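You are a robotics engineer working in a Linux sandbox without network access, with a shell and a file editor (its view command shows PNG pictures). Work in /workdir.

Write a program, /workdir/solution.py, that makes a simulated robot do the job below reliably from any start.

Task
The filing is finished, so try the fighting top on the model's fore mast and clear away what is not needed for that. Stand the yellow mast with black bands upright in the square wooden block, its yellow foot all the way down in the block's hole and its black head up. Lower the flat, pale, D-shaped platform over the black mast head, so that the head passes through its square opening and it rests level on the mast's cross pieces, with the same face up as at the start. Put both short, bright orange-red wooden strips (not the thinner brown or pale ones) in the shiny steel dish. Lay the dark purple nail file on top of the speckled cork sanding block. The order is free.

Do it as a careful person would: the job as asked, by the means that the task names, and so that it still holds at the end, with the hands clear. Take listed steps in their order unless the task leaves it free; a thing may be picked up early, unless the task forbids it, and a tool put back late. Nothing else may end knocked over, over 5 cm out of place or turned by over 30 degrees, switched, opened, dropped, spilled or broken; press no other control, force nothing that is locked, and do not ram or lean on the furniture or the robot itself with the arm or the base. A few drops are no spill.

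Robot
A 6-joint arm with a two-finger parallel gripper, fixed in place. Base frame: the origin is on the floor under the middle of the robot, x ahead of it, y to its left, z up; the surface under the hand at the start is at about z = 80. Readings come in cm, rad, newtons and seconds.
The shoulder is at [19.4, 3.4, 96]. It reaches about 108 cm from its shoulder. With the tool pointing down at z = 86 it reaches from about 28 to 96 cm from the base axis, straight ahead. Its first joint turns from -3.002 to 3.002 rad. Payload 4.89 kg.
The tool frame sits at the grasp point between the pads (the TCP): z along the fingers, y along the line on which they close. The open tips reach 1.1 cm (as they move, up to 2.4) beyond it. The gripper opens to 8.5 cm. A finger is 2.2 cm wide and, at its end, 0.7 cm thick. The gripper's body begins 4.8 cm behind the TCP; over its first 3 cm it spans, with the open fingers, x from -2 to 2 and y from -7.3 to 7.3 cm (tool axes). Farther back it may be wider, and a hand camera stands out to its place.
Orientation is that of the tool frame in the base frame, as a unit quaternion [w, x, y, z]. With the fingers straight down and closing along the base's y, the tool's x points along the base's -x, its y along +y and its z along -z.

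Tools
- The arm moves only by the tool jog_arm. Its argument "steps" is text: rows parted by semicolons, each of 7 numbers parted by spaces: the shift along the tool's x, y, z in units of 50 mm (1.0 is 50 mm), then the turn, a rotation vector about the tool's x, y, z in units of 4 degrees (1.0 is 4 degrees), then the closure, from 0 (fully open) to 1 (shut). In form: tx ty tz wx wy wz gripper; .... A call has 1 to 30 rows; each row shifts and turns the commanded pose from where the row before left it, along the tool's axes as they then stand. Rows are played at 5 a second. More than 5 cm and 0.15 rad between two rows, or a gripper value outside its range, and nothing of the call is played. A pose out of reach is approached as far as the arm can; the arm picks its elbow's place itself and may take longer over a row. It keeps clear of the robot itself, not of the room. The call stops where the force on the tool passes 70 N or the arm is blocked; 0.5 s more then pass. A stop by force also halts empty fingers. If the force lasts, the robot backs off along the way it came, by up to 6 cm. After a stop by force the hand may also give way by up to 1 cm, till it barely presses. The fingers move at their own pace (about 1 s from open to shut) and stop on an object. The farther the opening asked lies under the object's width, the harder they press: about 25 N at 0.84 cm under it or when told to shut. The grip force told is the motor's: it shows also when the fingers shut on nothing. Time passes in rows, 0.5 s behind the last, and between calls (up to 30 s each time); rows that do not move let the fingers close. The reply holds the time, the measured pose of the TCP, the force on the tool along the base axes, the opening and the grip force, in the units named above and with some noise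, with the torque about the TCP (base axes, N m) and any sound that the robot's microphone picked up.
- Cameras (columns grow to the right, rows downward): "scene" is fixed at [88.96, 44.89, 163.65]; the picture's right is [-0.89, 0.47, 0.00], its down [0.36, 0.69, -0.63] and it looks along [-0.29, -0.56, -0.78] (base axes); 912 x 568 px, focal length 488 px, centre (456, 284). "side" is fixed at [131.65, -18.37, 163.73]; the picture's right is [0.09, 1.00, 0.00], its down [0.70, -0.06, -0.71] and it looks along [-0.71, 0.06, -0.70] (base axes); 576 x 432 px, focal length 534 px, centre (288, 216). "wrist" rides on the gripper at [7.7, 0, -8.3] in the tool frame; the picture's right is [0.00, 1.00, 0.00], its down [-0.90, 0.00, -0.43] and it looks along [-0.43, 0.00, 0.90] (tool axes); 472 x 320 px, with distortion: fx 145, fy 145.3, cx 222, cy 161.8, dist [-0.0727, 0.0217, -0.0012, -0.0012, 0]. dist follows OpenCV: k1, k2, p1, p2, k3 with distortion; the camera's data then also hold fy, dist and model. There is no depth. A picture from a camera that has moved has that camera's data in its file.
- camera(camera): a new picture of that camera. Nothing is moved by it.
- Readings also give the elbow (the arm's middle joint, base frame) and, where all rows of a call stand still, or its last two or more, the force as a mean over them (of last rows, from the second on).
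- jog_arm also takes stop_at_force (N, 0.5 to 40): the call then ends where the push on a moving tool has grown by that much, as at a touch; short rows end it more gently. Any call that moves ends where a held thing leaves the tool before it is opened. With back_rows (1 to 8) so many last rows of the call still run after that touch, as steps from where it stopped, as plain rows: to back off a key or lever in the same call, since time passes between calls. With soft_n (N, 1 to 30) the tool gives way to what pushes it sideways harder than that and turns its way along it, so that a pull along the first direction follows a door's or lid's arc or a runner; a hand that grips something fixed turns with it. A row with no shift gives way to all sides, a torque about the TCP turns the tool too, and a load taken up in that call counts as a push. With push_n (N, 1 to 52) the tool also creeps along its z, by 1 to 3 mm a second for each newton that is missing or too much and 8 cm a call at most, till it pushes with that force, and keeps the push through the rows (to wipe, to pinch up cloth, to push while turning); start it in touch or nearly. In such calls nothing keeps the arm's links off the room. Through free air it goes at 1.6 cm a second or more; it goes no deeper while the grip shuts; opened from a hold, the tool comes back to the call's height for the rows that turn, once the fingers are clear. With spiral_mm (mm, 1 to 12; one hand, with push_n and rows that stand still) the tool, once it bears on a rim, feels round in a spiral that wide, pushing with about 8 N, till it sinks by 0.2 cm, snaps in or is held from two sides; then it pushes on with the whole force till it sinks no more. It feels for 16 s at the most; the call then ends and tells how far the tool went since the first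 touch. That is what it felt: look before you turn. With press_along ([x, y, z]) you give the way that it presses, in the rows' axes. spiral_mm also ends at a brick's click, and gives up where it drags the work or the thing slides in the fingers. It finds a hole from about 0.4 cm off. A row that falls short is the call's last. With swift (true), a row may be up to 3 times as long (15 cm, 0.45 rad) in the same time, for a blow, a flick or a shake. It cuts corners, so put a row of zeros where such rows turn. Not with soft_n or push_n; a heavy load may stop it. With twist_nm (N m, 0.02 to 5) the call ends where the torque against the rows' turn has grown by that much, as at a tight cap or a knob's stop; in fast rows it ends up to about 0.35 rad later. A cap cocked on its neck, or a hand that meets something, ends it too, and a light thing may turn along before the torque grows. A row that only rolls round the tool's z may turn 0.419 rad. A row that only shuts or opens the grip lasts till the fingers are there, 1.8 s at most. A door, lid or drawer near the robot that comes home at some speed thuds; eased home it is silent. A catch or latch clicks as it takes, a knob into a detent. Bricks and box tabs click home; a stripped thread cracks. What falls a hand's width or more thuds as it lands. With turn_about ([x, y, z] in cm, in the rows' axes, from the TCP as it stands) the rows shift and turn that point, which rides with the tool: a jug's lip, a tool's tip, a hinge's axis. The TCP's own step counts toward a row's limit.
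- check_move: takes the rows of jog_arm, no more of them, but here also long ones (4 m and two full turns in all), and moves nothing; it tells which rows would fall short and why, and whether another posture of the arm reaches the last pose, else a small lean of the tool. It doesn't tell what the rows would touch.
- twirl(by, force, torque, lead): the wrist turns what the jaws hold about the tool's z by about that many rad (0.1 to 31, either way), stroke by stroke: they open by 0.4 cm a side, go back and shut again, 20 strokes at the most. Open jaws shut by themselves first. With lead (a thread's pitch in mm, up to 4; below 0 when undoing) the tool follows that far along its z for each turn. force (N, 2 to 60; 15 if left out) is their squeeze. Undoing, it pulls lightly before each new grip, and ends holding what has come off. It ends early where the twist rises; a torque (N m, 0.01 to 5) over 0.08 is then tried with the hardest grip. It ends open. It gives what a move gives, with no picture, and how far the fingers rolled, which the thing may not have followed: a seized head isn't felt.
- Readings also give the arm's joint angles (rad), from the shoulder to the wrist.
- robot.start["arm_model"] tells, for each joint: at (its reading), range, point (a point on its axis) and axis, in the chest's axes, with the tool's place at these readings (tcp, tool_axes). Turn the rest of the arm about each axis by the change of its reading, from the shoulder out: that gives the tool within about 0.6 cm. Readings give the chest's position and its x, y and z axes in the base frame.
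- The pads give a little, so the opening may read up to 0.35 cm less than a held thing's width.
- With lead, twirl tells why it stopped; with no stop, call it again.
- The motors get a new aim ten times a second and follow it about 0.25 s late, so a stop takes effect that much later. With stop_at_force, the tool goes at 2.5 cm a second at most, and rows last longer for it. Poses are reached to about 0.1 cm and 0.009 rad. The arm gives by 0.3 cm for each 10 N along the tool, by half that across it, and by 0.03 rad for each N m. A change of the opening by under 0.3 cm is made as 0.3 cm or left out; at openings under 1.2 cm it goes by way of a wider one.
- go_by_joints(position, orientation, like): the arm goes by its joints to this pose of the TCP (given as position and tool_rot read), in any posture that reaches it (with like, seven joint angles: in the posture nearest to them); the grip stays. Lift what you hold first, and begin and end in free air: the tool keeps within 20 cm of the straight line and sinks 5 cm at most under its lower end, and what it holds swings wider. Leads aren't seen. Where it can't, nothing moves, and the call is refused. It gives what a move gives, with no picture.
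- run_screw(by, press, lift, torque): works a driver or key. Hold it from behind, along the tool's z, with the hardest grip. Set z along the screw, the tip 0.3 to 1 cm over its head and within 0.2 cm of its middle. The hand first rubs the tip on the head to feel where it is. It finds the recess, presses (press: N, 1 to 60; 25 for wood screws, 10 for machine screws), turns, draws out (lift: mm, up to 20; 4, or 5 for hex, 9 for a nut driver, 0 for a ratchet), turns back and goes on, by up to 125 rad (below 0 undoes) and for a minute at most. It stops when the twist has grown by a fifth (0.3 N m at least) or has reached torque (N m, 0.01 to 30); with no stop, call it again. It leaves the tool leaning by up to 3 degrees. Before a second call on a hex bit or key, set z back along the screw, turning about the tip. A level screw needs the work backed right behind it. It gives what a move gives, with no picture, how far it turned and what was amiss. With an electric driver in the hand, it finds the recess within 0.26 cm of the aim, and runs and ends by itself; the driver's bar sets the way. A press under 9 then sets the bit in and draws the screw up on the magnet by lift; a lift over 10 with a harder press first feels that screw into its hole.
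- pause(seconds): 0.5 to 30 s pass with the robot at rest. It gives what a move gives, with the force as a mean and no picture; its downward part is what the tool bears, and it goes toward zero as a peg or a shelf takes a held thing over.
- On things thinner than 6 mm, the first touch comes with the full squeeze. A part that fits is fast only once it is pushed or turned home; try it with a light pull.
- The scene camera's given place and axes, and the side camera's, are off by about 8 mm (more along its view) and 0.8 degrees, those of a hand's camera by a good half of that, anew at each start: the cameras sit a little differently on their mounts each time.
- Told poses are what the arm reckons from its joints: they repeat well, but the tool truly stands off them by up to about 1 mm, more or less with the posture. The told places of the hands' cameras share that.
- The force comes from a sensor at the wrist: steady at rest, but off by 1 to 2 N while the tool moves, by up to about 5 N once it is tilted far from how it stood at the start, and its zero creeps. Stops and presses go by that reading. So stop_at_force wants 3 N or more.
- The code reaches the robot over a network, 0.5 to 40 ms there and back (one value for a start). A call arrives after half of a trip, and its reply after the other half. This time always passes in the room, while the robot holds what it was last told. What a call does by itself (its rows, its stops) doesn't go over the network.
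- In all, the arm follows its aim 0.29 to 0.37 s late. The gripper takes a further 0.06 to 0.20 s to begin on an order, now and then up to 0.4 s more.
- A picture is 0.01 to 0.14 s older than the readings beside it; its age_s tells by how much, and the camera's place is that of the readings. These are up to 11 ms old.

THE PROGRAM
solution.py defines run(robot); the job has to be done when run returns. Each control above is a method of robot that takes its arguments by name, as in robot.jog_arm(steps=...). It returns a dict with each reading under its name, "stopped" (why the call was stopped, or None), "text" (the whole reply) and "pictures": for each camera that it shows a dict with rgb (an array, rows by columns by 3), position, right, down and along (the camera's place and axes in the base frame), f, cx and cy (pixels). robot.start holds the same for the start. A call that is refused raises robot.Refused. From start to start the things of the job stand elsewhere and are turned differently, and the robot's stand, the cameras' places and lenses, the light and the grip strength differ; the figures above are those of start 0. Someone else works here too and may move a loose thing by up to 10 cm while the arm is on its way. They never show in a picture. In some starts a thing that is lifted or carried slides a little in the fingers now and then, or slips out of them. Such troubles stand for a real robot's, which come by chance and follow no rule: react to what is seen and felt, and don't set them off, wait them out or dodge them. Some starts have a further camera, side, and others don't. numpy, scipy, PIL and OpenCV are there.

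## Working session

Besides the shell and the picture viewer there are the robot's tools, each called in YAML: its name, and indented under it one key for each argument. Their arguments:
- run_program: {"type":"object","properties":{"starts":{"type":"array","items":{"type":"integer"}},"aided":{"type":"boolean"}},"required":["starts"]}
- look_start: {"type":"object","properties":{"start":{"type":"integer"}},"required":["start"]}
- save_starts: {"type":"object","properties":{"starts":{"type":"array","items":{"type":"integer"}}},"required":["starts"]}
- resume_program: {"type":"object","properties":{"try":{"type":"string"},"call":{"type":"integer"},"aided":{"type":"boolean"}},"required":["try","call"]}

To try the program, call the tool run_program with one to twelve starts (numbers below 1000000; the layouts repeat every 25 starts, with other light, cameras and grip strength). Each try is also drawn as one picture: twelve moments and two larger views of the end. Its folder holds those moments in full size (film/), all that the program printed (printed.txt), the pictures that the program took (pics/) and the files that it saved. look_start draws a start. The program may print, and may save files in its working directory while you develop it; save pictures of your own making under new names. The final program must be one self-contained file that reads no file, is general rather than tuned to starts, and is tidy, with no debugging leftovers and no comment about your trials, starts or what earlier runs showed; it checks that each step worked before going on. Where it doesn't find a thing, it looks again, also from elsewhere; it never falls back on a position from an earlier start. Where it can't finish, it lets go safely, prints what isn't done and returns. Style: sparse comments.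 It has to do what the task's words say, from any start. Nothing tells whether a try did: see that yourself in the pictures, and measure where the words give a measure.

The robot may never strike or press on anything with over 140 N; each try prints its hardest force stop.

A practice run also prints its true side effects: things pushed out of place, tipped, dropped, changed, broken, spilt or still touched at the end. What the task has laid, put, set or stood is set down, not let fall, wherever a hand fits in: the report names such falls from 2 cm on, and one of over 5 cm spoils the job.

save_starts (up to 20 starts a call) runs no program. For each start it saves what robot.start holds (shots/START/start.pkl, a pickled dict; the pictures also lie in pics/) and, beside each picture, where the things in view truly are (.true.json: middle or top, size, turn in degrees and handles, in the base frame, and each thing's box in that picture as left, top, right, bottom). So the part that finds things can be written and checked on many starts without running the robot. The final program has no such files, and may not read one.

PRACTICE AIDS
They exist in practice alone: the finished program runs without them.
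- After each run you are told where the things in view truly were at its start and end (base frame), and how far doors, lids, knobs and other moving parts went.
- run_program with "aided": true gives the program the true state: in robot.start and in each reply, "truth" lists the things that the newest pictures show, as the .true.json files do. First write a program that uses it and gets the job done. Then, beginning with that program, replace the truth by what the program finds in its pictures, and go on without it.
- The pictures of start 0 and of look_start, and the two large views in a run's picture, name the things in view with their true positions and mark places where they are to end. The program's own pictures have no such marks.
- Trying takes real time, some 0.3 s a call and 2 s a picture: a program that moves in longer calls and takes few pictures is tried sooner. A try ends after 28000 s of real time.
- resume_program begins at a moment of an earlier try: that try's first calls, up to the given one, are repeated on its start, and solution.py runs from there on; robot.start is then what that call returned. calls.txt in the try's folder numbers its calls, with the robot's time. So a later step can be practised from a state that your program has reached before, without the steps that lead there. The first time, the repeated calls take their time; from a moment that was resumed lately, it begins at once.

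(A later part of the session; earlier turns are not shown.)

```bash
cd /workdir && cat src/e_job.py | sed -n 1,300p
```

```text
Grasp = namedtuple("Grasp", "along turn pitch width opening cost")


def grasps(*kinds):
    """Grasps across a lying thing, from either side and at several pitches, for kinds (along, turn, width, opening, cost)."""
    return [Grasp(along, turn + flip, pitch, width, opening, cost + 2 * abs(pitch))
            for along, turn, width, opening, cost in kinds for flip in (0, np.pi) for pitch in (0, -0.3, 0.35, 0.7)]


GRASPS = {
    "strip": grasps(*[(x, 0, STRIP[1], 1.7, 0.15 * abs(x)) for x in (0, 0.8, -0.8, 1.6, -1.6)]),
    "file": grasps(*[(x, 0, FILE[1], 2.9, 0.06 * abs(x)) for x in np.arange(-8, 8.5, 1)]),
    "top": grasps((0, np.pi / 2, TOP[0], 6.8, 0), (1.0, 0, TOP[1], 8.15, 1.5)),
    "mast": grasps(*[(x, 0, 2 * MAST_RADIUS, 3.0, 0.06 * abs(x + 8)) for x in (-10, -8, -6, -4)]),
}
STANDING_GRASP = Grasp(0, 0, MAST_ANGLE - MAST_TILT, 2 * MAST_RADIUS, 3.4, 0)
TURNING_GRASP = Grasp(0, np.pi / 2, 1.05, TOP[0], 6.8, 0)
TURN_OVER = rot([0, -1.83, 0])


def grasp_pose(name, thing, grasp):
    """The pose at which the open finger tips touch what the thing lies on."""
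    R = thing.axes() @ facing(grasp.turn, grasp.pitch)
    spot = thing.p + thing.axes() @ (grasp.along, 0, -SHAPES[name].rise)
    return spot - R @ (-PAD_HALF * np.sign(grasp.pitch), 0, tip_reach(grasp.opening)), R


def footprint(grasp):
    """Where the fingers come down and close, with a margin, in the thing's frame."""
    inner, outer = grasp.width / 2 + 0.4, grasp.opening / 2 + FINGER + 0.25
    pads = np.concatenate([patch(-PAD_HALF - 0.3, PAD_HALF + 0.3, s * inner, s * outer, 15, 7) for s in (1, -1)])
    return (pads + (PAD_HALF * np.sign(grasp.pitch), 0, 0)) @ rot(grasp.turn * UP).T + (grasp.along, 0, 0)


def mast_in(block):
    """Points on the mast as it will stand in the block."""
    foot = block.p - HOLE[1] * UP
    return foot + np.concatenate([OUTLINES["upright"][1:], arc(3.8, 8) + MAST_TREES * UP])


class Job:
    def __init__(self, robot):
        self.arm = Arm(robot)
        self.scout = Scout(self.arm)
        self.failed = []
        self.source = None
        self.dish_view = None
        self.slips, self.nudges = [], []
        self.laid = self.standing = self.head = self.seat = None
        self.seated = self.tumbled = False

    def failures(self, thing):
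        return [grasp for grasp, spot in self.failed if apart(spot, thing.p) < 2]

    def choose_grasp(self, name, thing, view, options):
        """The grasp whose fingers come down most freely, and for which the arm has room."""
        scout, costs = self.scout, []
        ground = "green" if scout.on_mat(thing.p) else "wood"
        for grasp in options:
            p, R = grasp_pose(name, thing, grasp)
            pads = thing.p + (footprint(grasp) - SHAPES[name].rise * UP) @ thing.axes().T
            clutter = 1 - chart([view] + scout.views, ground, pads, 0.9).mean()
            failures = sum(0.5 * (used == grasp) + 0.7 * (abs(used.along - grasp.along) < 0.5) for used in self.failures(thing))
            awkward = abs(wrap(thing.yaw + grasp.turn - bearing(self.arm.model.base - p)))
            costs.append(grasp.cost + 10 * clutter + 6 * scout.intrusion(name, p, R, grasp.opening) + failures + 0.05 * awkward)
        for k in np.argsort(costs):
            p, R = grasp_pose(name, thing, options[k])
            if min(self.arm.room(p, R), self.arm.room(p + 6 * UP, R)) >= ROOM:
                return options[k]
        raise Blocked(f"the {NAMES[kind(name)]} is out of reach")

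    def pick(self, name, thing, view, options=None):
        grasp = self.choose_grasp(name, thing, view, options or GRASPS[kind(name)])
        self.failed.append((grasp, thing.p))
        self.grip(name, thing, grasp)
        self.failed.pop()
        self.arm.move(self.arm.p + 3 * UP)

    def grip(self, name, thing, grasp, height=5.0, depth=0.8):
        """Come down on a thing from a height, feel as far as depth for what it lies on, and close on it."""
        arm = self.arm
        p, R = grasp_pose(name, thing, grasp)
        arm.open_to(grasp.opening)
        arm.travel(p + height * UP, R)
        if arm.move(p + HOVER * UP, step=0.5, guard=4):
            raise Trouble(f"something is in the way of the {NAMES[kind(name)]}")
        thing = self.scout.confirm(name, thing)
        p, R = grasp_pose(name, thing, grasp)
        name = kind(name)
        arm.move(p + HOVER * UP, R)
        touched = arm.lower(p[2] - depth, slow=depth + 0.6)
        if arm.true_p[2] > p[2] + 1.0:
            raise Trouble(f"something is in the way of the {NAMES[name]}")
        middle = thing.p + (touched and name != "mast") * (arm.true_p[2] - p[2]) * UP
        if touched:
            arm.move(arm.p + (tip_reach(grasp.width) - tip_reach(arm.width) - PRELOAD) * UP)
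        arm.shut()
        if not -0.35 < arm.width - grasp.width < 0.25:
            arm.open_to(grasp.opening)
            raise Trouble(f"the fingers missed the {NAMES[name]}")
        self.source = (name, arm.p, arm.R)
        arm.load = Load(name, R.T @ (middle - arm.true_p) * (1, 0, 1), R.T @ thing.axes())
        arm.gripped = arm.width

    def draw(self, spot, *ways):
        """Bring the shut finger tips down to a spot, or onto what lies there, and draw them the first way that has room."""
        arm, strokes = self.arm, []
        toward = bearing(arm.model.base - spot)
        for way, pitch, turn in itertools.product(ways, (0, 0.35, 0.7, 1.0), (0, 4, 1, 7, 3, 5, 2, 6)):
            R = facing(toward + wrap(bearing(way) + np.pi / 2 - toward, np.pi) + turn * np.pi / 4, pitch)
            p = spot - R @ (-PAD_HALF * np.sign(pitch), 0, tip_reach(0))
            if len(strokes) < 12 and not self.scout.intrusion("dish", p, R, 0) and all(
                    arm.room(p + share * way, R) >= ROOM for share in (0, 0.3, 0.6, 1)):
                strokes.append((p, R, way))
        arm.shut()
        p, _, way = strokes[arm.reach((p + 4 * UP, R) for p, R, _ in strokes)]
        arm.lower(p[2])
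        arm.move(arm.p + way, step=0.4, guard=12)
        arm.move(arm.p + 4 * UP)

    def hover(self, places, height=HOVER):
        """Carry the load over the first of the places (p, yaw) that the arm can serve, and return that."""
        load = self.arm.load
        places = [place for place in places if self.arm.posture(*load.pose(*place)) is not None]
        return places[self.arm.reach(load.pose(p + height * UP, yaw) for p, yaw in places)]

    def set_down(self, p, yaw, slack=1.2):
        """Lower the load until it rests at p, and let go."""
        arm = self.arm
        goal, R = arm.load.pose(p, yaw)
        arm.move(at_height(goal, arm.p[2]), R)
        start = arm.p
        if not arm.lower(goal[2] - slack, slow=slack + 0.6) or arm.true_p[2] > goal[2] + slack:
            arm.move(start)
            raise Trouble(f"the {NAMES[arm.load.name]} did not come to rest where it should")
        arm.open_to(arm.width + 0.9)
        arm.move(at_height(arm.p, max(start[2], arm.p[2] + 3)))

    def park(self, size, handy):
        """Lay the load on a free spot where handy(thing) holds."""
        name = self.arm.load.name
        vacated = self.scout.known["top"] if name == "top" else None
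        square = self.inward(self.arm.p, self.scout.mat.yaw + np.pi / 2 * np.arange(4))
        for yaw in square + [yaw + np.pi / 4 for yaw in square]:
            for spot in self.scout.free_spots(size, yaw, vacated):
                middle = OUTLINES[name].mean(0) * (1, 1, 0)
                thing = self.scout.rest(name, Thing(spot - rot(yaw * UP) @ middle, yaw, 1))
                if handy(thing) and self.arm.room(*self.arm.load.pose(thing.p, yaw)) >= ROOM:
                    self.set_down(*self.hover([(thing.p, yaw)]))
                    self.scout.known[name] = thing
                    return
        self.put_back()
        raise Blocked(f"no free place for the {NAMES[name]}")

    def put_back(self):
        """Lay the load down where it came from."""
        if self.arm.load:
            _, p, R = self.source
            self.arm.travel(p + 4 * UP, R)
            self.arm.lower(p[2] - 1.0, slow=1.6)
            self.arm.open_to(self.arm.width + 0.9)
            self.arm.move(self.arm.p + 4 * UP)

    def inward(self, p, yaws):
        """The load's yaws, those first that turn the camera toward the robot."""
        toward = bearing(self.arm.model.base - p)
        return sorted(yaws, key=lambda yaw: abs(wrap(bearing(self.arm.load.pose(p, yaw)[1][:, 0]) - toward)))

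    def strips_cleared(self):
        dish, self.dish_view = self.scout.locate("dish")
        return count_strips(self.dish_view, dish) >= 2 and strip_on_rim(self.dish_view, dish) is None

    def take_strip(self, dish):
        """Take a strip, first one that slipped; or, where the fingers can't get round it, make way for them."""
        scout = self.scout
        place, found = next(((place, found) for place in self.slips if (found := scout.find_fallen_strip(place, dish))), (None, None))
        out = strip_on_rim(self.dish_view, dish)
        if not found and out is not None and self.nudges.count("rim") < 2:
            self.nudges.append("rim")
            return self.draw(dish.p + 8.2 * out + 0.15 * UP, -4.8 * out)
        name, strip, view = found or ("strip", *scout.locate("strip", lambda strip: apart(strip.p, dish.p) > DISH[0] - 0.7))
        if apart(strip.p, dish.p) < DISH[0] + 2.2 and "dish" not in self.nudges:
            self.nudges.append("dish")
            shift = min(3.3, DISH[0] + 2.9 - apart(strip.p, dish.p))
            return self.draw(at_height(dish.p, BENCH + DISH_FLOOR + 1.0), (3.8 + shift) * unit(at_height(dish.p - strip.p, 0)))
        if len(self.failures(strip)) >= 2:
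            self.failed = []
            way = max(arc(3, 12), key=lambda way: max(
                chart([view], ground, grid(strip.p + way, (3.2, 2), 0.3, strip.yaw)).mean() for ground in ("wood", "green")))
            return self.draw(strip.p + 0.12 * way - 0.4 * UP, way)
        self.pick(name, strip, view)
        self.slips = [other for other in self.slips if other is not place]
        return None

    def clear_strip(self):
        scout = self.scout
        if self.arm.load:
            dish, view = scout.locate("dish")
        else:
            dish, view = scout.known["dish"], self.dish_view
            self.take_strip(dish)
        if not self.arm.load:
            return
        floor = at_height(dish.p, BENCH + DISH_FLOOR + SHAPES["strip"].rise)
        places = [(floor + side * heading(yaw + np.pi / 2), yaw)
                  for yaw in self.inward(floor, np.radians(np.arange(0, 360, 10))) for side in (1.2, -1.2)]
        needed = patch(-STRIP[0] / 2, STRIP[0] / 2, -1.6, 1.6, 20, 17)
        places.sort(key=lambda place: int(chart([view], "strip", place[0] + needed @ rot(place[1] * UP).T).sum() / 4))
        p, yaw = self.hover(places, DISH[1] - DISH_FLOOR + HOVER)
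        self.set_down(p + scout.confirm("dish", dish).p - dish.p, yaw)
        scout.known.pop("strip", None)

    def file_laid(self):
        if not self.laid:
            return False
        found = SHAPES["laid file"].find(self.scout.look_at("laid file", self.laid), self.laid.p, 12, self.laid.p[2])
        self.laid = found[0] if found else None
        return bool(found)

    def lay_file(self):
        scout = self.scout
        # A fallen file may lie on the sanding block and hide it.
        if self.arm.load or "file" not in scout.fallen:
            scout.locate("cork")
        if not self.arm.load:
            self.pick("file", *scout.locate("file"))
        cork, rise = scout.known["cork"], SHAPES["file"].rise * UP
        _, yaw = self.hover([(cork.p + rise, yaw) for yaw in self.inward(cork.p, (cork.yaw, cork.yaw + np.pi))])
        middle = (cork.p + scout.confirm("cork", cork).p) / 2 + rise
        self.set_down(middle, yaw)
        self.laid = scout.known["file"] = Thing(middle, yaw, 1)

    def top_handy(self, top, block, room=2 * ROOM, cost=0.0):
        """Whether the arm gets at the platform, by a grasp of that cost or less, once the mast stands."""
        poses = (grasp_pose("top", top, grasp) for grasp in GRASPS["top"] if grasp.cost <= cost)
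        return any(all(self.arm.room(p + z * UP, R, obstacle=mast_in(block)) > room for z in (0, 6)) for p, R in poses)

    def clear_way_for_top(self, block):
        with suppress(Missing, Blocked):
            top, view = self.scout.locate("top")
            if not self.top_handy(top, block, ROOM):
                self.pick("top", top, view)
                self.park((10.5, 10.5), lambda top: self.top_handy(top, block))

    def take_mast(self):
        """Grip the mast near its foot, slantwise, so that a turn of the hand stands it up."""
        arm, scout = self.arm, self.scout

        def handy(mast):
            p, R = grasp_pose("mast", mast, STANDING_GRASP)
            flat = abs(mast.slope) < 0.06 and mast.p[2] < scout.rest("mast", mast).p[2] + 0.5
            free = not scout.intrusion("mast", p, R, STANDING_GRASP.opening + 1)
            return flat and free and min(arm.room(p, R), arm.room(p + 6 * UP, R)) >= ROOM

        mast, view = scout.locate("mast")
        if not handy(mast):
            scout.look_round()
            self.pick("mast", mast, view)
            self.park((MAST_LENGTH + 3, 9), handy)
            mast, view = scout.locate("mast")
        self.pick("mast", mast, view, [STANDING_GRASP])
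        arm.load = Load("upright", arm.load.points[0], facing(0, -MAST_ANGLE).T)

    def come_to_block(self):
        """Hold the mast upright over the block. Returns the block, turned to the side that the camera is on."""
        arm, scout = self.arm, self.scout
        block = scout.known["block"]

        def merit(yaw):
            room = min(arm.room(*arm.load.pose(block.p + shift, yaw)) for shift in (4 * UP, -HOLE[1] * UP, 7 * heading(yaw)))
            return min(room, 2 * ROOM) - abs(np.cos(yaw - bearing(arm.model.base - block.p)))

        for _ in range(4):
            yaws = sorted(block.yaw + np.pi / 2 * np.arange(4), key=merit, reverse=True)
            _, yaw = self.hover([(block.p - 2.2 * heading(yaw), yaw) for yaw in yaws], 4)
            view = scout.shoot()
            found = SHAPES["block"].find(view, block.p, 12, block.p[2])
            seen = square_block(view, found[0]) if found else scout.locate("block")[0]
            block, last = seen._replace(yaw=yaw + wrap(seen.yaw - yaw, np.pi / 2)), block
            scout.known["block"] = block
            if found and apart(block.p, last.p) < 1.0 and abs(block.yaw - yaw) < 0.1:
                return block
        raise Trouble("the wooden block can't be made out")

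    def sight_foot(self, block):
        """Touch the mast down beside and behind the hole, to set it straight and see where its foot is. Returns the block."""
        arm = self.arm
        for side, limit in ((np.pi / 2, 2.6), (np.pi, 0.6), (np.pi, 0.6), (np.pi, 0.6)):
            p, R = arm.load.pose(block.p + 2.2 * heading(block.yaw + side), block.yaw)
            arm.move(p + 1.5 * UP, R)
            if not arm.lower(p[2] - 1.5, slow=3.0):
                raise Trouble("the mast's foot did not meet the block")
            view = self.scout.shoot()
            fit = SHAPES["block"].refine(view, block)
            if fit.score < 0.5 or apart(fit.p, block.p) > 0.8:
                raise Trouble("the wooden block is not where it was")
            block = block._replace(p=square_block(view, fit).p)
            foot = foot_on_block(view, at_height(arm.true_p + arm.true_R @ arm.load.origin, block.p[2]), block.yaw, limit)
```

```bash
cd /workdir && cat src/e_job.py | sed -n 300,600p
```

```text
            foot = foot_on_block(view, at_height(arm.true_p + arm.true_R @ arm.load.origin, block.p[2]), block.yaw, limit)
            origin = arm.true_R.T @ (foot - arm.true_p)
            lean = (origin - arm.load.origin) @ arm.load.axes[:, 0] / MAST_GRIP
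            leans = abs(lean) > 0.025
            arm.load = Load("upright", origin, arm.load.axes @ rot([0, -lean * leans, 0]))
            if side == np.pi and not leans:
                return block
            arm.move(arm.p + 1.5 * UP)
        raise Trouble("the mast does not stay straight in the fingers")

    def feel_for_hole(self, block, probes=9):
        """Dab the foot where the hole most likely is, learning from each miss. True once it goes in."""
        arm = self.arm
        axes = rot(block.yaw * UP)
        offsets = grid(np.zeros(3), 0.4, 0.01)
        belief = np.exp(-0.5 * ((offsets / (0.08, 0.06, 1)) ** 2).sum(-1))
        slack = HOLE[0] / 2 - MAST_RADIUS
        lag = at_height(arm.p + arm.R @ arm.load.origin - arm.true_p - arm.true_R @ arm.load.origin, 0)
        for _ in range(probes):
            arm.move(arm.p + 0.3 * UP)
            aim = offsets.reshape(-1, 3)[gaussian_filter(belief, 3.5).argmax()]
            p, R = arm.load.pose(block.p + axes @ aim + lag, block.yaw)
            arm.move(at_height(p, arm.p[2]), R)
            if not arm.lower(p[2] - 0.45):
                return True
            foot = arm.true_p + arm.true_R @ arm.load.origin
            lag = (lag + at_height(arm.p + arm.R @ arm.load.origin - foot, 0)) / 2
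            tried = np.all(np.abs(offsets - (foot - block.p) @ axes)[..., :2] < 0.9 * slack, -1)
            belief *= 1 - 0.92 * gaussian_filter(tried.astype(float), 1)
        arm.move(arm.p + 1.5 * UP)
        return False

    def seat_mast(self, block):
        """Push the mast down, let go and see by its bands that it is home."""
        arm = self.arm
        bottom = block.p - HOLE[1] * UP
        goal = arm.load.pose(bottom, block.yaw)[0]
        arm.lower(goal[2] - 0.4, guard=6)
        if arm.true_p[2] > goal[2] + HOLE[1] - 1.0:
            raise Trouble("the mast sticks in the mouth of the hole")
        for _ in range(3):
            gripping = arm.p
            arm.open_to(STANDING_GRASP.opening)
            arm.obstacle = mast_in(block)
            arm.move(gripping + 7 * heading(block.yaw) + 2 * UP)
            view = self.scout.shoot()
            shift, _ = band_shift(view, bottom, UP, MAST_BANDS[:4])
            if abs(shift) < 0.35 and band_shift(view, bottom, UP, MAST_BANDS[:1])[1] > 0.1:
                self.standing = block
                del self.scout.known["mast"]
                return
            arm.move(gripping)
            arm.shut()
            arm.lower(arm.p[2] - 2.0, guard=12)
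        arm.open_to(STANDING_GRASP.opening)
        arm.move(arm.p + 7 * heading(block.yaw) + 2 * UP)
        raise Trouble("the mast is not all the way down")

    def stand_mast(self):
        arm, scout = self.arm, self.scout
        if not arm.load:
            if arm.obstacle is not None:
                scout.fallen.add("mast")
                scout.locate("mast")
                arm.obstacle = self.standing = self.seat = None
            self.clear_way_for_top(scout.locate("block")[0])
            self.take_mast()
        # The round shaft may have rolled in the fingers, and the square foot with it.
        for roll in (0, 0.08, -0.08):
            block = self.sight_foot(self.come_to_block())
            if self.feel_for_hole(block._replace(yaw=block.yaw + roll)):
                return self.seat_mast(block)
        self.put_back()
        raise Trouble("the mast's foot did not find the hole")

    def find_head(self):
        above = at_height(self.standing.p, BENCH + SHAPES["head"].rise)
        for back in (6.5, 8.0, 5.0):
            with suppress(Blocked):
                if found := SHAPES["head"].find(self.look_down_mast(back), above, 3, above[2]):
                    return found[0]
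        return None

    def look_down_mast(self, back):
        inward = bearing(self.arm.model.base - self.standing.p)
        self.arm.travel(at_height(self.standing.p - back * heading(inward), BENCH + SHAPES["head"].rise + 7), facing(inward))
        return self.scout.shoot()

    def mast_stands(self):
        return bool(self.standing and (self.top_on_mast() or self.find_head()))

    def top_on_mast(self):
        """The platform, if it is seen to lie round the mast's head."""
        if not self.seat:
            return None
        shape = SHAPES["top"]
        self.arm.open_to(JAW)
        for back in (4, 0):
            view = self.look_down_mast(back)
            fits = [shape.refine(view, self.seat)] + shape.find(view, self.seat.p, 2, self.seat.p[2], 1)
            fit = max(fits, key=lambda fit: fit.score)
            if fit.score > 0.5 and apart(fit.p, self.seat.p) < 1.6:
                return fit
        return None

    def top_fitted(self):
        return self.seated and bool(self.top_on_mast())

    def leave_mat(self, top):
        """Carry the platform low until it is clear of the small things on the mat."""
        toward = MAT[1] / 2 + 7 - self.scout.from_mat(top.p)[1]
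        if 0 < toward < 25:
            with suppress(Blocked):
                self.hover([(top.p + toward * heading(self.scout.mat.yaw + np.pi / 2), top.yaw)], CRUISE)

    def draw_top_clear(self, top):
        """Draw the platform by its opening, over bare ground, to where the arm gets at it."""
        scout = self.scout

        def open_way(way):
            goal = top.p + way
            lane = grid(top.p + way / 2, (np.linalg.norm(way) / 2 + 3.5, 3.5), 0.4, bearing(way))
            climbs = scout.on_mat(goal, 4.5) and not scout.on_mat(top.p, 1)
            nears = apart(top.p + unit(way), self.standing.p) < min(apart(top.p, self.standing.p), 14)
            return (not (climbs or nears) and scout.bare(lane, top).mean() > 0.9
                    and self.top_handy(top._replace(p=goal), self.standing, ROOM + 1.5, 1.5))

        ways = (way for length in (4, 7, 10, 14, 18) for way in arc(length, 24))
        self.draw(top.p - 0.6 * UP, *itertools.islice(filter(open_way, ways), 12))
        scout.known["top"] = top._replace(p=at_height(self.arm.p, top.p[2]))

    def turn_top_over(self):
        """Take the held platform anew, slantwise, on a free spot; stand it on its edge past the upright and let it tip."""
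        arm, scout = self.arm, self.scout

        def handy(top):
            p, R = grasp_pose("top", top, TURNING_GRASP)
            poses = (p, R), (p + 3 * UP, R @ TURN_OVER)
            return scout.from_mat(top.p)[1] > 10 and all(
                arm.room(*pose) > ROOM + 1.5 and not scout.intrusion("top", *pose, JAW) for pose in poses)

        self.park((9.5, 16), handy)
        top, view = scout.locate("top")
        self.pick("top", top, view, [TURNING_GRASP])
        R = arm.R @ TURN_OVER
        on_edge = top.p + TOP[1] / 2 * UP - R @ arm.load.origin
        arm.move(on_edge + 3 * UP, R)
        arm.lower(on_edge[2] - 0.8, slow=1.6)
        arm.open_to(JAW)
        arm.move(arm.p - 6 * R[:, 2])

    def take_top(self):
        top, view = self.scout.locate("top")
        self.tumbled = self.tumbled and not rim_shows(view, top)
        hemmed = len(self.failures(top)) >= 2 or not self.top_handy(top, self.standing, ROOM, np.inf)
        if hemmed or self.tumbled:
            self.scout.look_round()
        if hemmed:
            self.failed = []
            return self.draw_top_clear(top)
        self.pick("top", top, view)
        return self.turn_top_over() if self.tumbled else self.leave_mat(top)

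    def fit_top(self):
        arm = self.arm
        if self.tumbled:
            self.put_back()
        if not arm.load:
            if top := self.top_on_mast():
                return self.reseat_top(top)
            self.head = self.standing and self.find_head()
            if not self.head:
                raise Missing("the mast does not stand")
            self.take_top()
        if not arm.load:
            return None
        trees = at_height(self.head.p, self.standing.p[2] + MAST_TREES - HOLE[1] + SHAPES["top"].rise)
        height = MAST_LENGTH - MAST_TREES + 3.5
        square = self.inward(trees, self.standing.yaw + np.pi * np.arange(2))
        yaw = max(square + [yaw + np.pi / 2 for yaw in square],
                  key=lambda yaw: all(arm.posture(*arm.load.pose(trees + z * UP, yaw)) is not None for z in (0, height)))
        self.seat, self.seated = Thing(trees, yaw, 1), False
        arm.travel(*arm.load.pose(trees + height * UP, yaw))
        self.scout.shoot()  # shows whether it has slid in the fingers
        self.set_down(trees, yaw, 0.8)
        self.seated = True
        return arm.move(arm.p + 2 * UP)

    def reseat_top(self, top):
        """Take the platform where it slipped onto the cross pieces, and set it down squarely."""
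        arm = self.arm
        self.seated = True
        grasps = [grasp for grasp in GRASPS["top"] if grasp.cost == 0 and arm.posture(*grasp_pose("top", top, grasp)) is not None]
        if grasps:
            try:
                self.grip("top", top, grasps[0], height=10, depth=0.0)
                arm.move(arm.p + 1.2 * UP)
                self.set_down(self.seat.p, top.yaw - wrap(top.yaw - self.seat.yaw, np.pi / 2), 0.8)
            finally:
                if not arm.load:
                    arm.move(at_height(arm.p, top.p[2] + 12))

    def recover(self, trouble):
        """Let go of what the fingers caught by chance and rise clear; after a slip, note where to look first."""
        arm = self.arm
        if isinstance(trouble, Dropped):
            name = self.source[0]
            self.scout.known[name] = Thing(trouble.place, 0.0, 0)
            if name == "strip":
                self.slips.insert(0, trouble.place)
            elif name == "top":
                self.tumbled = True
            else:
                self.scout.fallen.add(name)
        if not isinstance(trouble, (Blocked, Missing)):
            with suppress(Trouble):
                if arm.closure == 1 and not arm.load:
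                    arm.open_to((arm.gripped if isinstance(trouble, Dropped) else arm.width) + 0.9)
                arm.move(arm.within_reach(arm.p + 4 * UP, arm.R))

    def attempt(self, done, act):
        """Work at a step until it is seen to be done. Returns whether work was needed, and the trouble if it failed."""
        patience, worked, last, stuck = 12, False, None, 0
        while patience > 0:
            try:
                if stuck >= 3:
                    self.put_back()
                if not self.arm.load:
                    stuck = 0
                    self.arm.open_to(JAW)
                    if done():
                        return worked, None
                worked, patience = True, patience - 1
                act()
            except Trouble as trouble:
                patience -= 5 if isinstance(trouble, Missing) else 0.5
                last, stuck = trouble, stuck + 1
                self.recover(trouble)
        with suppress(Trouble):
            self.put_back()
        return worked, last or Trouble("it did not stay so")

    def run(self):
        """Do the steps, then go over them again until none needs work. Returns what is left undone."""
        steps = {"put both strips in the dish": (self.strips_cleared, self.clear_strip),
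                 "lay the nail file on the sanding block": (self.file_laid, self.lay_file),
                 "stand the mast in its block": (self.mast_stands, self.stand_mast),
                 "fit the platform on the mast": (self.top_fitted, self.fit_top)}
        self.scout.get_bearings()
        for _ in range(3):
            results = {name: self.attempt(*step) for name, step in steps.items()}
            if not any(worked for worked, _ in results.values()):
                break
        return [f"{name} ({trouble})" for name, (_, trouble) in results.items() if trouble]


def run(robot):
    job = Job(robot)
    try:
        undone = job.run()
    except (Trouble, robot.Refused) as trouble:
        undone = [f"the rest of the job ({trouble})"]
        with suppress(Trouble, robot.Refused):
            job.put_back()
    for step in undone:
        print("Not done:", step)
    if not undone:
        print("Done.")
```

```bash
cd /workdir && cat src/d_scout.py; cat dev.py
```

```text
NAMES = {"strip": "orange strip", "file": "nail file", "top": "platform", "cork": "sanding block",
         "dish": "dish", "block": "wooden block", "mast": "mast"}

# Looks over the bench: along the mat, toward the robot, height, turn and pitch of the hand.
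BENCH_LOOKS = ((36, 28, 22, 0, 0.25), (0, 26, 22, 0, 0.25), (-36, 26, 22, 0, 0.25), (-18, 2, 18, 0, 0), (8, -2, 18, 0, 0))
CLOSE_LOOKS = ([(along, 30, 15, 0, 0) for along in (46, 23, 0, -23, -46)]
               + [(along * way, toward, 14, 0, 0) for toward, way in ((8, 1), (-10, -1)) for along in (-22, 0, 22)])
MAT_LOOKS = ((0, 8, 13, -np.pi / 2, 0), (0, 8, 13, np.pi / 2, 0), (0, 8, 16, 0, 0.35))

# Room left for the machines at the back of the bench, beyond the mat's ends: along, toward the robot, height.
MACHINES = (((-56, -45), (-20, 3), (3, 25)), ((-76, -64), (4, 22), (3, 14)), ((41, 56), (-20, 5), (3, 17)))


def kind(name):
    return name.split()[-1]


def outline(length, width):
    return patch(-length / 2, length / 2, -width / 2, width / 2, 2 + int(length / 4), 2)


OUTLINES = {
    "strip": outline(*STRIP),
    "file": outline(*FILE),
    "top": outline(*TOP),
    "mast": along_mast(np.linspace(0, MAST_LENGTH, 12), [0]),
    "upright": np.outer(np.linspace(0, MAST_LENGTH, 12), UP),
}

# The tops of the things that stand up from the bench.
TOPS = {
    "dish": arc(DISH[0]),
    "cork": grid(np.zeros(3), np.divide(CORK[:2], 2), 0.5).reshape(-1, 3),
    "block": grid(np.zeros(3), BLOCK[0] / 2, 0.76).reshape(-1, 3),
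    "mast": along_mast(np.arange(0, MAST_LENGTH, 0.7), (-0.5, 0.5)),
}


class Load:
    """A held thing, with its origin and axes in the tool frame."""

    def __init__(self, name, origin, axes):
        self.name, self.origin, self.axes = name, origin, axes
        self.points = origin + OUTLINES[name] @ axes.T

    def pose(self, p, yaw):
        """The tool's pose that holds the thing level at p."""
        R = rot(yaw * UP) @ self.axes.T
        return p - R @ self.origin, R


class Scout:
    """Finds things with the hand camera."""

    def __init__(self, arm):
        self.arm = arm
        self.fix, self.wood = np.zeros(6), WOOD
        self.mat = None
        self.views, self.first_views = [], []
        self.known, self.fallen = {}, set()

    def shoot(self):
        arm = self.arm
        picture = arm.robot.camera(camera="wrist")["pictures"]["wrist"]
        view = View(picture, self.fix, self.wood, (arm.true_p, arm.true_R, arm.width))
        if arm.load and arm.load.name in ("strip", "file", "top"):
            self.follow_load(view)
            view.hide(arm.true_p + arm.load.points @ arm.true_R.T, 6)
        return view

    def follow_load(self, view):
        """See whether a flat thing has shifted in the fingers."""
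        arm, load = self.arm, self.arm.load
        axes = arm.true_R @ load.axes
        if axes[2, 2] > 0.998:
            shape = SHAPES[load.name]
            fit = shape.refine(view, Thing(arm.true_p + arm.true_R @ load.origin, bearing(axes[:, 0]), 0), 0.9)
            if fit.score > shape.enough:
                origin = arm.true_R.T @ (fit.p - arm.true_p)
                arm.load = Load(load.name, origin * (1, 0, 1), load.axes)

    def from_mat(self, p):
        return ((p - self.mat.p) @ rot(self.mat.yaw * UP))[..., :2]

    def on_mat(self, p, margin=0.0):
        return np.all(np.abs(self.from_mat(p)) < np.divide(MAT, 2) + margin, -1)

    def in_work_area(self, p):
        """On or near the mat, or on the bench before it."""
        along, toward = np.moveaxis(self.from_mat(p), -1, 0)
        return self.on_mat(p, 11) | ((8 < toward) & (toward < 58) & (np.abs(along) < np.where(toward > 24, 75, 62)))

    def rest(self, name, thing):
        """The thing as it would lie on the bench or the mat."""
        return Thing(at_height(thing.p, BENCH + MAT_THICK * self.on_mat(thing.p) + SHAPES[name].rise), thing.yaw, thing.score)

    def intrusion(self, name, p, R, width):
        """How deep the hand would reach into the tall things, other than the one named."""
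        tops = [thing.p + TOPS[other] @ thing.axes().T for other, thing in self.known.items() if other in TOPS and other != name]
        return max([0] + [-gap(points, hand_at(p, R, width)) for points in tops])

    def sweep(self, looks):
        views = []
        for along, toward, height, turn, pitch in looks:
            spot = self.mat.p + rot(self.mat.yaw * UP) @ (along, toward, height)
            R = facing(self.mat.yaw + np.pi / 2 + turn, pitch)
            with suppress(Blocked):
                self.arm.reach((self.arm.within_reach(spot + rise * UP, R), R) for rise in (0, 8, 16))
                views.append(self.shoot())
        return views

    def look_round(self, looks=BENCH_LOOKS):
        self.views = self.sweep(looks) or self.views

    def get_bearings(self):
        """Find the mat, look over the bench and calibrate the hand camera's place and colours."""
        arm, base = self.arm, self.arm.model.base
        views = [View(picture) for name, picture in arm.robot.start["pictures"].items() if name != "wrist"]
        self.mat = find_mat(views, base)
        for swing in (-0.3, 0.3, -0.9, 0.9):
            if self.mat.score < 0.5:
                arm.travel(at_height(base + 55 * heading(swing), BENCH + 30), facing(swing + np.pi, 0.4))
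                views.append(self.shoot())
                self.mat = find_mat(views, base)
        if self.mat.score < 0.4:
            raise Missing("the cutting mat was not found")
        boxes = [list(itertools.product(*(np.linspace(*span, 5) for span in box))) for box in MACHINES]
        arm.machines = self.mat.p + np.concatenate(boxes) @ rot(self.mat.yaw * UP).T
        self.look_round()
        for shift in (0, -10, 10):
            self.views += self.sweep([(along + shift, *rest) for along, *rest in MAT_LOOKS])
            close = [view for view in self.views if self.on_mat(view.p)]
            self.fix, misfit = calibrate(close, self.mat.p + 4 * heading(self.mat.yaw + np.pi / 2))
            if misfit < 0.025:
                break
        border = grid(at_height(self.mat.p, BENCH) + 33 * heading(self.mat.yaw + np.pi / 2), (35, 6), 0.5, self.mat.yaw)
        samples = []
        for view in self.views:
            view.develop(self.fix, np.zeros(3))
            (red, seen), (blue, _), (light, _) = (view.sample(image, border) for image in (view.red, view.blue, view.light))
            samples.append(np.stack([red, blue, light], -1)[seen > 0])
        self.wood = np.median(np.concatenate(samples), 0)
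        for view in self.views:
            view.develop(self.fix, self.wood)
        self.first_views = self.views
        for name in TOPS:
            for lead in self.leads(name)[:1]:
                self.known[name] = lead

    def leads(self, name):
        """Where the pictures of the whole bench suggest a thing, the likeliest first."""
        shape, fits, leads = SHAPES[name], [], []
        middle = self.mat.p + 15 * heading(self.mat.yaw + np.pi / 2)
        for rough in shape.search(self.views, middle, 75, BENCH + shape.rise, 10, self.in_work_area):
            nearest = sorted(self.views, key=lambda view: apart(view.p, rough.p))[:3]
            fits += [shape.settle(view, self.rest(name, rough), loose=name in self.fallen) for view in nearest]
        for fit in sorted(fits, key=lambda fit: -fit.score):
            if fit.score > 0.25 and all(apart(fit.p, lead.p) > 6 for lead in leads):
                leads.append(fit)
        return leads

    def look_at(self, name, thing, side=0.0):
        """A picture from a hand's length away; a long thing runs across it where there is room for that."""
        arm, shape = self.arm, SHAPES[name]
        p = thing.p + 1.5 * shape.middle * heading(thing.yaw)
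        yaw = bearing(arm.model.base - p) + side
        if shape.period and shape.radius > 5:
            yaw += wrap(thing.yaw + np.pi / 2 - yaw, np.pi)
        if arm.closure and not arm.load:
            arm.open_to(JAW)
        options = itertools.product((0, 0.35, -0.3, 0.7), (11, 18), (0, 0.8, -0.8, 1.6, -1.6))
        turns = ((facing(yaw + turn, pitch), distance) for pitch, distance, turn in options)
        arm.reach((p - distance * R[:, 2], R) for R, distance in turns)
        return self.shoot()

    def sight(self, name, view, lead, wanted):
        """The best match near a lead, also one that shows only in part; None if there is none."""
        shape, loose = SHAPES[name], name in self.fallen
        glimpses = shape.find(view, lead.p, 14, lead.p[2], 4, unseen=shape.enough + 0.05, loose=loose)
        fits = [shape.refine(view, fit if loose else self.rest(name, fit), loose=loose)
                for fit in glimpses if wanted(fit) and self.in_work_area(fit.p)]
        return max(fits, key=lambda fit: fit.score - 0.01 * apart(fit.p, lead.p), default=None)

    def inspect(self, name, lead, wanted):
        """Look closely near a lead, and again where it shows off-centre or in part. Returns the thing and its picture."""
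        lead = self.rest(name, lead)
        for _ in range(3):
            view = self.look_at(name, lead)
            lead, last = self.sight(name, view, lead, wanted), lead
            if not lead:
                break
            if lead.score > SHAPES[name].enough and apart(lead.p, last.p) < 4:
                if name in self.fallen:
                    lead = SHAPES[name].gauge(lead, view, self.look_at(name, lead, np.pi))
                    if lead.score < 0.3:
                        break
                self.known[name] = square_block(view, lead) if name == "block" else lead
                return self.known[name], view
        return None

    def find_fallen_strip(self, place, dish):
        """Look at a place from all sides. A strip that shows a pale side is known by lying where no other sliver lay."""
        def outside(strip):
            return apart(view.on_plane(view.pixel(strip.p), dish.p[2]), dish.p) > DISH[0] + 0.1

        def new(strip):
            sliver, red = (chart(self.first_views, cue, grid(strip.p, (2.2, 0.4), 0.2, strip.yaw)).mean(1).max()
                           for cue in ("sliver", "red"))
            return outside(strip) and (sliver < 0.35 or red > 0.25 * sliver)

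        lead = self.rest("strip", Thing(place, 0.0, 0))
        for side in (0, 2.1, -2.1):
            with suppress(Blocked):
                view = self.look_at("strip", lead, side)
                for name, wanted in (("strip", outside), ("pale strip", new)):
                    strip = self.sight(name, view, lead, wanted)
                    if strip and strip.score > SHAPES[name].enough:
                        return name, strip, view
        return None

    def hunches(self, name, wanted):
        """Where to look for a thing: where it was last, then where old, new and closer pictures suggest."""
        if name in self.known and wanted(self.known[name]):
            yield self.known[name]
        for looks, count in (((), 2), (BENCH_LOOKS, 3), (CLOSE_LOOKS, 4)):
            self.look_round(looks)
            yield from itertools.islice(filter(wanted, self.leads(name)), count)

    def locate(self, name, wanted=lambda thing: True):
        """A thing and a close picture of it."""
        for lead in self.hunches(name, wanted):
            with suppress(Blocked):
                if found := self.inspect(name, lead, wanted):
                    return found
        raise Missing(f"the {NAMES[kind(name)]} was not found")

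    def confirm(self, name, thing):
        """The thing as seen from here, provided that it is still in its place."""
        fit = SHAPES[name].refine(self.shoot(), thing, 0.9)
        if fit.score < 0.25 or apart(fit.p, thing.p) > 1.2:
            raise Trouble(f"the {NAMES[kind(name)]} is not where it was")
        return fit

    def bare(self, points, vacated=None):
        """Whether the points lie on bare mat or bench, or where the platform has just been."""
        bare = blur(chart(self.views, "bare", points), 1.0) > 0.7
        if vacated:
            bare |= SHAPES["top"].covers(vacated, points, 1.2)
        return bare & ~SHAPES["block"].covers(self.known["block"], points, 0.8)

    def free_spots(self, size, yaw, vacated=None):
        """Places where a rectangle lies wholly on bare ground, the nearest to the hand first."""
        points = grid(self.mat.p, 55, 0.5, yaw)
        along, toward = np.moveaxis(self.from_mat(points), -1, 0)
        near = (np.abs(along) < MAT[0] / 2 + 5) & (-MAT[1] / 2 < toward) & (toward < MAT[1] / 2 + 22)
        free = cv2.erode(np.uint8(near & self.bare(points, vacated)), np.ones((int(2 * size[1]), int(2 * size[0]))))
        return sorted(points[::3, ::3][free[::3, ::3] > 0], key=lambda p: apart(p, self.arm.p))


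import pickle, time, functools, traceback
_LOG=open('dbg.txt','w'); _depth=[0]
def _say(*a): print(' '*_depth[0]+' '.join(str(x) for x in a),file=_LOG,flush=True)
np.set_printoptions(precision=2,suppress=True,linewidth=200)
_TN={'fore mast':'mast','mast block socket':'block','fighting top':'top','notched trestletree':'strip','nail file':'file','sanding block':'cork','parts dish':'dish','mast crosstrees':'head'}
class Rec:
    def __init__(s,robot):
        s.r=robot; s.start=robot.start; s.log=[]; s.last=robot.start; s.stack=[]; s.Refused=robot.Refused; s.T={}; s.n=0; s.job=None; s.note(robot.start.get('truth',[]))
    def note(s,tr):
        new={}
        for t in tr:
            if t['name'] in _TN: new.setdefault(_TN[t['name']],[]).append((np.array(t.get('centre',t.get('top')),float),t['yaw'],t.get('tilt')))
        for n,ts in new.items():
            for t in ts:
                if n!='head' and n in s.T and min(np.linalg.norm(t[0]-o[0]) for o in s.T[n])>0.35:
                    a=s.job.arm; held=a.load and a.load.name.replace('upright','mast')==n and np.linalg.norm(t[0]-a.true_p)<14
                    if held:
                        c=a.load.points.mean(0); _say('~held',n,'err',a.true_R.T@(t[0]-a.true_p)-c,'tilt',t[2],'yaw',t[1])
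                    else: _say('~MOVED',n,t[0],t[1],t[2])
            if len(ts)>=len(s.T.get(n,[])): s.T[n]=ts
            else: k=np.argmin([np.linalg.norm(ts[0][0]-q[0]) for q in s.T[n]]); s.T[n][k]=ts[0]
    def chaos(s,k):
        a=s.job.arm
        if not hasattr(s,'plan'):
            g=np.random.default_rng(int(np.asarray(s.start['pictures']['wrist']['rgb'],int).sum())+SEED)
            s.plan={n:[int(g.integers(lo,hi)) for _ in range(c)] for n,(c,lo,hi) in CHAOS.items()}; s.rows=0; _say('PLAN',s.plan)
        if not a.load: s.rows=0; return None
        n=a.load.name.replace('upright','mast'); rows=k['steps'].split(';')
        if not s.plan.get(n) or 'stop_at_force' in k: return None
        j=max(0,s.plan[n][0]-s.rows); s.rows+=len(rows)
        if s.plan[n][0]<0:
            p,R=a.p,a.R
            for r in rows:
                r=np.array(r.split(),float); p=p+R@r[:3]*5; R=R@rot(np.radians(r[3:6]*4))
            if p[2]<112 or len(rows)>=30: return None
            j=max(0,len(rows)+s.plan[n][0])
        if j>=len(rows) or j>25: return None
        s.plan[n].pop(0); c=max(0,1-(a.width+1.6)/JAW)
        rows=rows[:j]+[' '.join(r.split()[:6])+f' {c}' for r in rows[j:j+3]]+[f'0 0 0 0 0 0 {c}']*2
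        s.r.jog_arm(steps=';'.join(rows)); o=s.r.jog_arm(steps='0 0 0 0 0 0 1;0 0 0 0 0 0 1'); s.n+=1
        _say('~FORCED',n,o['position'])
        if o['grip_width']<0.55*a.gripped: o['stopped']='the held thing left the tool'
        else: o['stopped']='forced'
        return o
    def jog_arm(s,**k):
        o=(CHAOS and s.chaos(k)) or s.r.jog_arm(**k); s.last=o; s.n+=1
        p,R=s.job.arm.p,s.job.arm.R
        for r in k['steps'].split(';'):
            r=np.array(r.split(),float); p=p+R@r[:3]*5; R=R@rot(np.radians(r[3:6]*4))
        lag=(np.linalg.norm(p-o['position']),20*np.linalg.norm(rotvec(R.T@Rotation.from_quat(np.roll(o['tool_rot'],-1)).as_matrix())))
        if not o['stopped'] and max(lag)>0.9: _say('~LAG',np.array(lag))
        for l in o['text'].split('\n'):
            if 'out of reach' in l or 'leant' in l: _say('!! TEXT',l[:150])
        _say('.jog',s.n,k['steps'].count(';')+1,k.get('stop_at_force',''),'t',o['time_s'],o['position'],'F',o['contact_force'],'w',o['grip_width'],(o['stopped'] or '')[:70])
        snd=[l for l in o['text'].split('\n') if 'sound' in l or 'thud' in l or 'hear' in l]
        if snd: _say('~SOUND',snd)
        return o
    def camera(s,**k):
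        o=s.r.camera(**k); s.n+=1; s.log.append(('/'.join(s.stack),k['camera'],o,{a:b for a,b in s.last.items() if a not in('pictures','truth')})); _say('.pic',len(s.log)-1); s.note(o.get('truth',[])); return o
def _show(r,name,rec):
    name=name.split()[-1] if name else name
    if isinstance(r,Thing):
        s=f'{r.p} {np.degrees(r.yaw):.1f} s{r.score:.2f}'+(f' slope {np.degrees(r.slope):.1f}' if r.slope else '')
        if name in rec.T:
            t=min(rec.T[name],key=lambda t:apart(t[0],r.p)); p=t[0]+(heading(r.yaw)*7.32 if name=='mast' else 0)
            s+=f' ERR {((r.p-p)@rot(r.yaw*UP))[:2]} {np.degrees(wrap(r.yaw-np.radians(t[1]),np.pi/2)):.1f}'
        return s
    if isinstance(r,Grasp): return 'Grasp'+str(np.array(r))
    if isinstance(r,list) and r and isinstance(r[0],Thing): return ' | '.join(f'{t.p[:2].round(0)} {t.score:.2f}' for t in r[:5])
    if isinstance(r,(tuple,list)): return '('+', '.join(_show(x,name,rec) for x in r[:4])+')'
    if isinstance(r,View): return ''
    if isinstance(r,(float,np.floating)): return f'{r:.3f}'
    return str(r)
def _wrap(owner,fn,rec,kind=None,quiet=False):
    f=owner[fn] if isinstance(owner,dict) else getattr(owner,fn)
    @functools.wraps(f)
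    def g(*a,**k):
        name=kind or next((x for x in a if isinstance(x,str)),'strip' if 'fallen' in fn else '')
        if not quiet: _say('>',fn,name if not kind else '',f'#{rec.n} t{rec.last["time_s"]:.0f}')
        rec.stack.append(fn+(' '+name if name and not kind else '')); _depth[0]+=1
        try: r=f(*a,**k)
        except Exception as e:
            _depth[0]-=1; rec.stack.pop()
            if not getattr(e,'told',0): e.told=1; _say('!!',fn,type(e).__name__,e)
            raise
        _depth[0]-=1; rec.stack.pop()
        if r is not None or quiet: _say('=',fn,name if not kind else '',_show(r,name,rec))
        return r
    if isinstance(owner,dict): owner[fn]=g
    else: setattr(owner,fn,g)
_run=run
def run(robot):
    rec=Rec(robot); G=globals()
    for fn in 'turn_top_over draw_top_clear draw pick grip reseat_top set_down park put_back clear_strip lay_file stand_mast fit_top take_mast seat_mast feel_for_hole'.split(): _wrap(Job,fn,rec)
    for fn in 'strips_cleared file_laid mast_stands top_fitted top_on_mast choose_grasp'.split(): _wrap(Job,fn,rec,quiet=True)
    for fn,k in (('come_to_block','block'),('sight_foot','block'),('find_head','head')): _wrap(Job,fn,rec,k,True)
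    for fn in 'leads inspect confirm find_fallen_strip'.split(): _wrap(Scout,fn,rec,quiet=True)
    for fn in 'sweep'.split(): _wrap(Scout,fn,rec)
    for fn in 'rim_shows count_strips calibrate find_mat foot_on_block band_shift'.split(): _wrap(G,fn,rec,quiet=True)
    init=Job.__init__
    def init2(s,r): init(s,r); rec.job=s
    Job.__init__=init2
    try: _run(rec)
    except Exception: _say(traceback.format_exc()); raise
    finally:
        _say('END t',rec.last['time_s'],'calls',rec.n,'cpu',round(time.process_time()))
        pickle.dump(rec.log,open('log.pkl','wb')); pickle.dump((rec.job.scout.fix,rec.job.scout.wood,tuple(rec.job.scout.mat)),open('cal.pkl','wb'))
```

```bash
cd /workdir && ls runs | tail -8 && cat lib2.py && cat ed.py && grep -n -A12 "turn_top_over" runs/029*start3*/dbg.txt | head -30; grep -n -B14 -m1 "Blocked" runs/029*start3*/dbg.txt
```

```text
026_start5
027_start5
028_start5
029_start0
029_start1
029_start12
029_start3
029_start8
import pickle,glob,time,sys
exec(''.join(open(f).read() for f in sorted(glob.glob('/workdir/src/[a-z]_*.py'))))
from data import load
from PIL import Image
np.set_printoptions(precision=2,suppress=True,linewidth=200)
def views(run):
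    D=load(run); fix,wood,mat=pickle.load(open(f'/workdir/runs/{run}/cal.pkl','rb'))
    for i,d in enumerate(D): d['i']=i; d['v']=View(d['pic'],fix,wood,(d['p'],d['R'],d['w']))
    return D
def save(ims,k,name='v/a.png'):
    ims=[np.clip(i,0,255).astype(np.uint8) for i in ims]; ims=[np.dstack([i]*3) if i.ndim==2 else i for i in ims]
    while len(ims)%k: ims.append(ims[0]*0)
    Image.fromarray(np.vstack([np.hstack(ims[i:i+k]) for i in range(0,len(ims),k)])).save('/workdir/'+name)
def true(d,name):
    p,a,_=d['T'][name][0]
    if name=='mast': p=p+heading(a)*7.32
    return Thing(at_height(p,(80.3 if name in('strip','file','top') else 80)+SHAPES[name].rise),a,1)
def marks(name,v,t): return SHAPES[name].rate(v,np.array([[*t.p,t.yaw,t.slope]])).ravel()
class Fake:
    Refused=RuntimeError
    def __init__(s,start): s.start=start
def job_of(run,D):
    n=int(run.split('start')[1])%25
    job=Job(Fake(pickle.load(open(f'/workdir/shots/{n}/start.pkl','rb'))))
    s=job.scout; s.fix,s.wood,mat=pickle.load(open(f'/workdir/runs/{run}/cal.pkl','rb')); s.mat=Thing(*mat)
    boxes = [list(itertools.product(*(np.linspace(*span, 5) for span in box))) for box in MACHINES]
    job.arm.machines = s.mat.p + np.concatenate(boxes) @ rot(s.mat.yaw * UP).T
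    s.first_views=[d['v'] for d in D if d['tag'] in('sweep','') and d['i']<12]
    return job
def sub(f,*pairs):
    p=f'/workdir/src/{f}.py'; s=open(p).read()
    for a,b in zip(pairs[::2],pairs[1::2]):
        assert s.count(a)==1,(f,s.count(a),a)
        s=s.replace(a,b)
    open(p,'w').write(s)
def func(f,name,new,indent='    '):
    import re
    p=f'/workdir/src/{f}.py'; s=open(p).read()
    m=re.search(r'^'+indent+r'def '+name+r'\(.*?(?=^\n'+(indent+r'def |^\n\n\S' if indent else r'\n\S')+r'|\Z)',s,re.S|re.M); assert m,name
    s=s[:m.start()]+new+(s[m.end():] if new else s[m.end()+(1 if indent else 2):]); open(p,'w').write(s)
299: > turn_top_over  #183 t333
300-  > park  #183 t333
301-   .jog 184 25  t 339.0 [60.46, -14.55, 84.63] F [2.8, 4.0, -2.7] w 5.64 
302-   > set_down  #184 t339
303-    .jog 185 2  t 340.0 [60.46, -14.56, 84.66] F [2.9, 3.8, -2.9] w 5.64 
304-    .jog 186 6 4.0 t 341.9 [60.47, -14.57, 82.77] F [2.7, 3.7, -2.6] w 5.64 
305-    .jog 187 19 3.0 t 344.0 [60.47, -14.57, 82.28] F [3.1, 3.8, -2.5] w 5.64 stopped in row 8: the force on the tool changed by as much as was aske
306-    .jog 188 1  t 345.0 [60.47, -14.57, 82.28] F [2.9, 3.5, -2.9] w 6.57 
307-    .jog 189 2  t 346.1 [60.44, -14.56, 85.29] F [3.0, 3.9, -3.9] w 6.57 
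308-   .jog 190 1  t 347.3 [60.44, -14.56, 85.29] F [3.2, 3.6, -3.5] w 8.52 
309-   .jog 191 11  t 350.1 [60.23, -14.26, 91.2] F [0.5, 0.6, 0.8] w 8.52 
310-   .pic 46
311-   ~MOVED top [ 60.2 -14.3  80.2] -136.0 180
324-    .jog 200 16 3.0 t 366.5 [59.67, -13.6, 81.9] F [-2.0, -1.3, 7.1] w 6.84 stopped in row 8: the force on the tool changed by as much as was aske
325-    .jog 201 2  t 367.5 [59.66, -13.61, 81.99] F [-2.2, -1.4, 6.7] w 6.84 
326-    .jog 202 2  t 369.5 [59.67, -13.59, 82.09] F [-1.9, -1.9, 6.9] w 5.64 
327-   .jog 203 2  t 370.6 [59.67, -13.66, 85.08] F [-1.7, -1.5, 6.3] w 5.64 
328-  .jog 204 19  t 375.0 [61.63, -15.68, 87.38] F [3.2, 3.9, -3.8] w 5.64 
329-  .jog 205 7 4.0 t 377.1 [61.69, -15.69, 85.19] F [3.0, 3.7, -3.7] w 5.64 
330-  .jog 206 17 3.0 t 380.3 [61.69, -15.69, 84.11] F [3.2, 4.1, -2.9] w 5.64 stopped in row 13: the force on the tool changed by as much as was ask
331-  .jog 207 1  t 381.7 [61.69, -15.69, 84.11] F [3.4, 4.0, -3.3] w 8.52 
332-  .jog 208 6  t 383.5 [64.63, -18.73, 88.38] F [2.3, 4.3, -3.9] w 8.52 
333-.jog 209 1  t 384.4 [64.63, -18.72, 88.38] F [2.9, 4.4, -3.7] w 8.52 
334-= top_fitted  False
335-> fit_top  #209 t384
336- > put_back  #209 t384
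337-  .jog 210 1  t 385.2 [64.63, -18.72, 88.38] F [2.8, 4.3, -3.9] w 8.52 
338: !! top_on_mast Blocked no clear way for the arm
```

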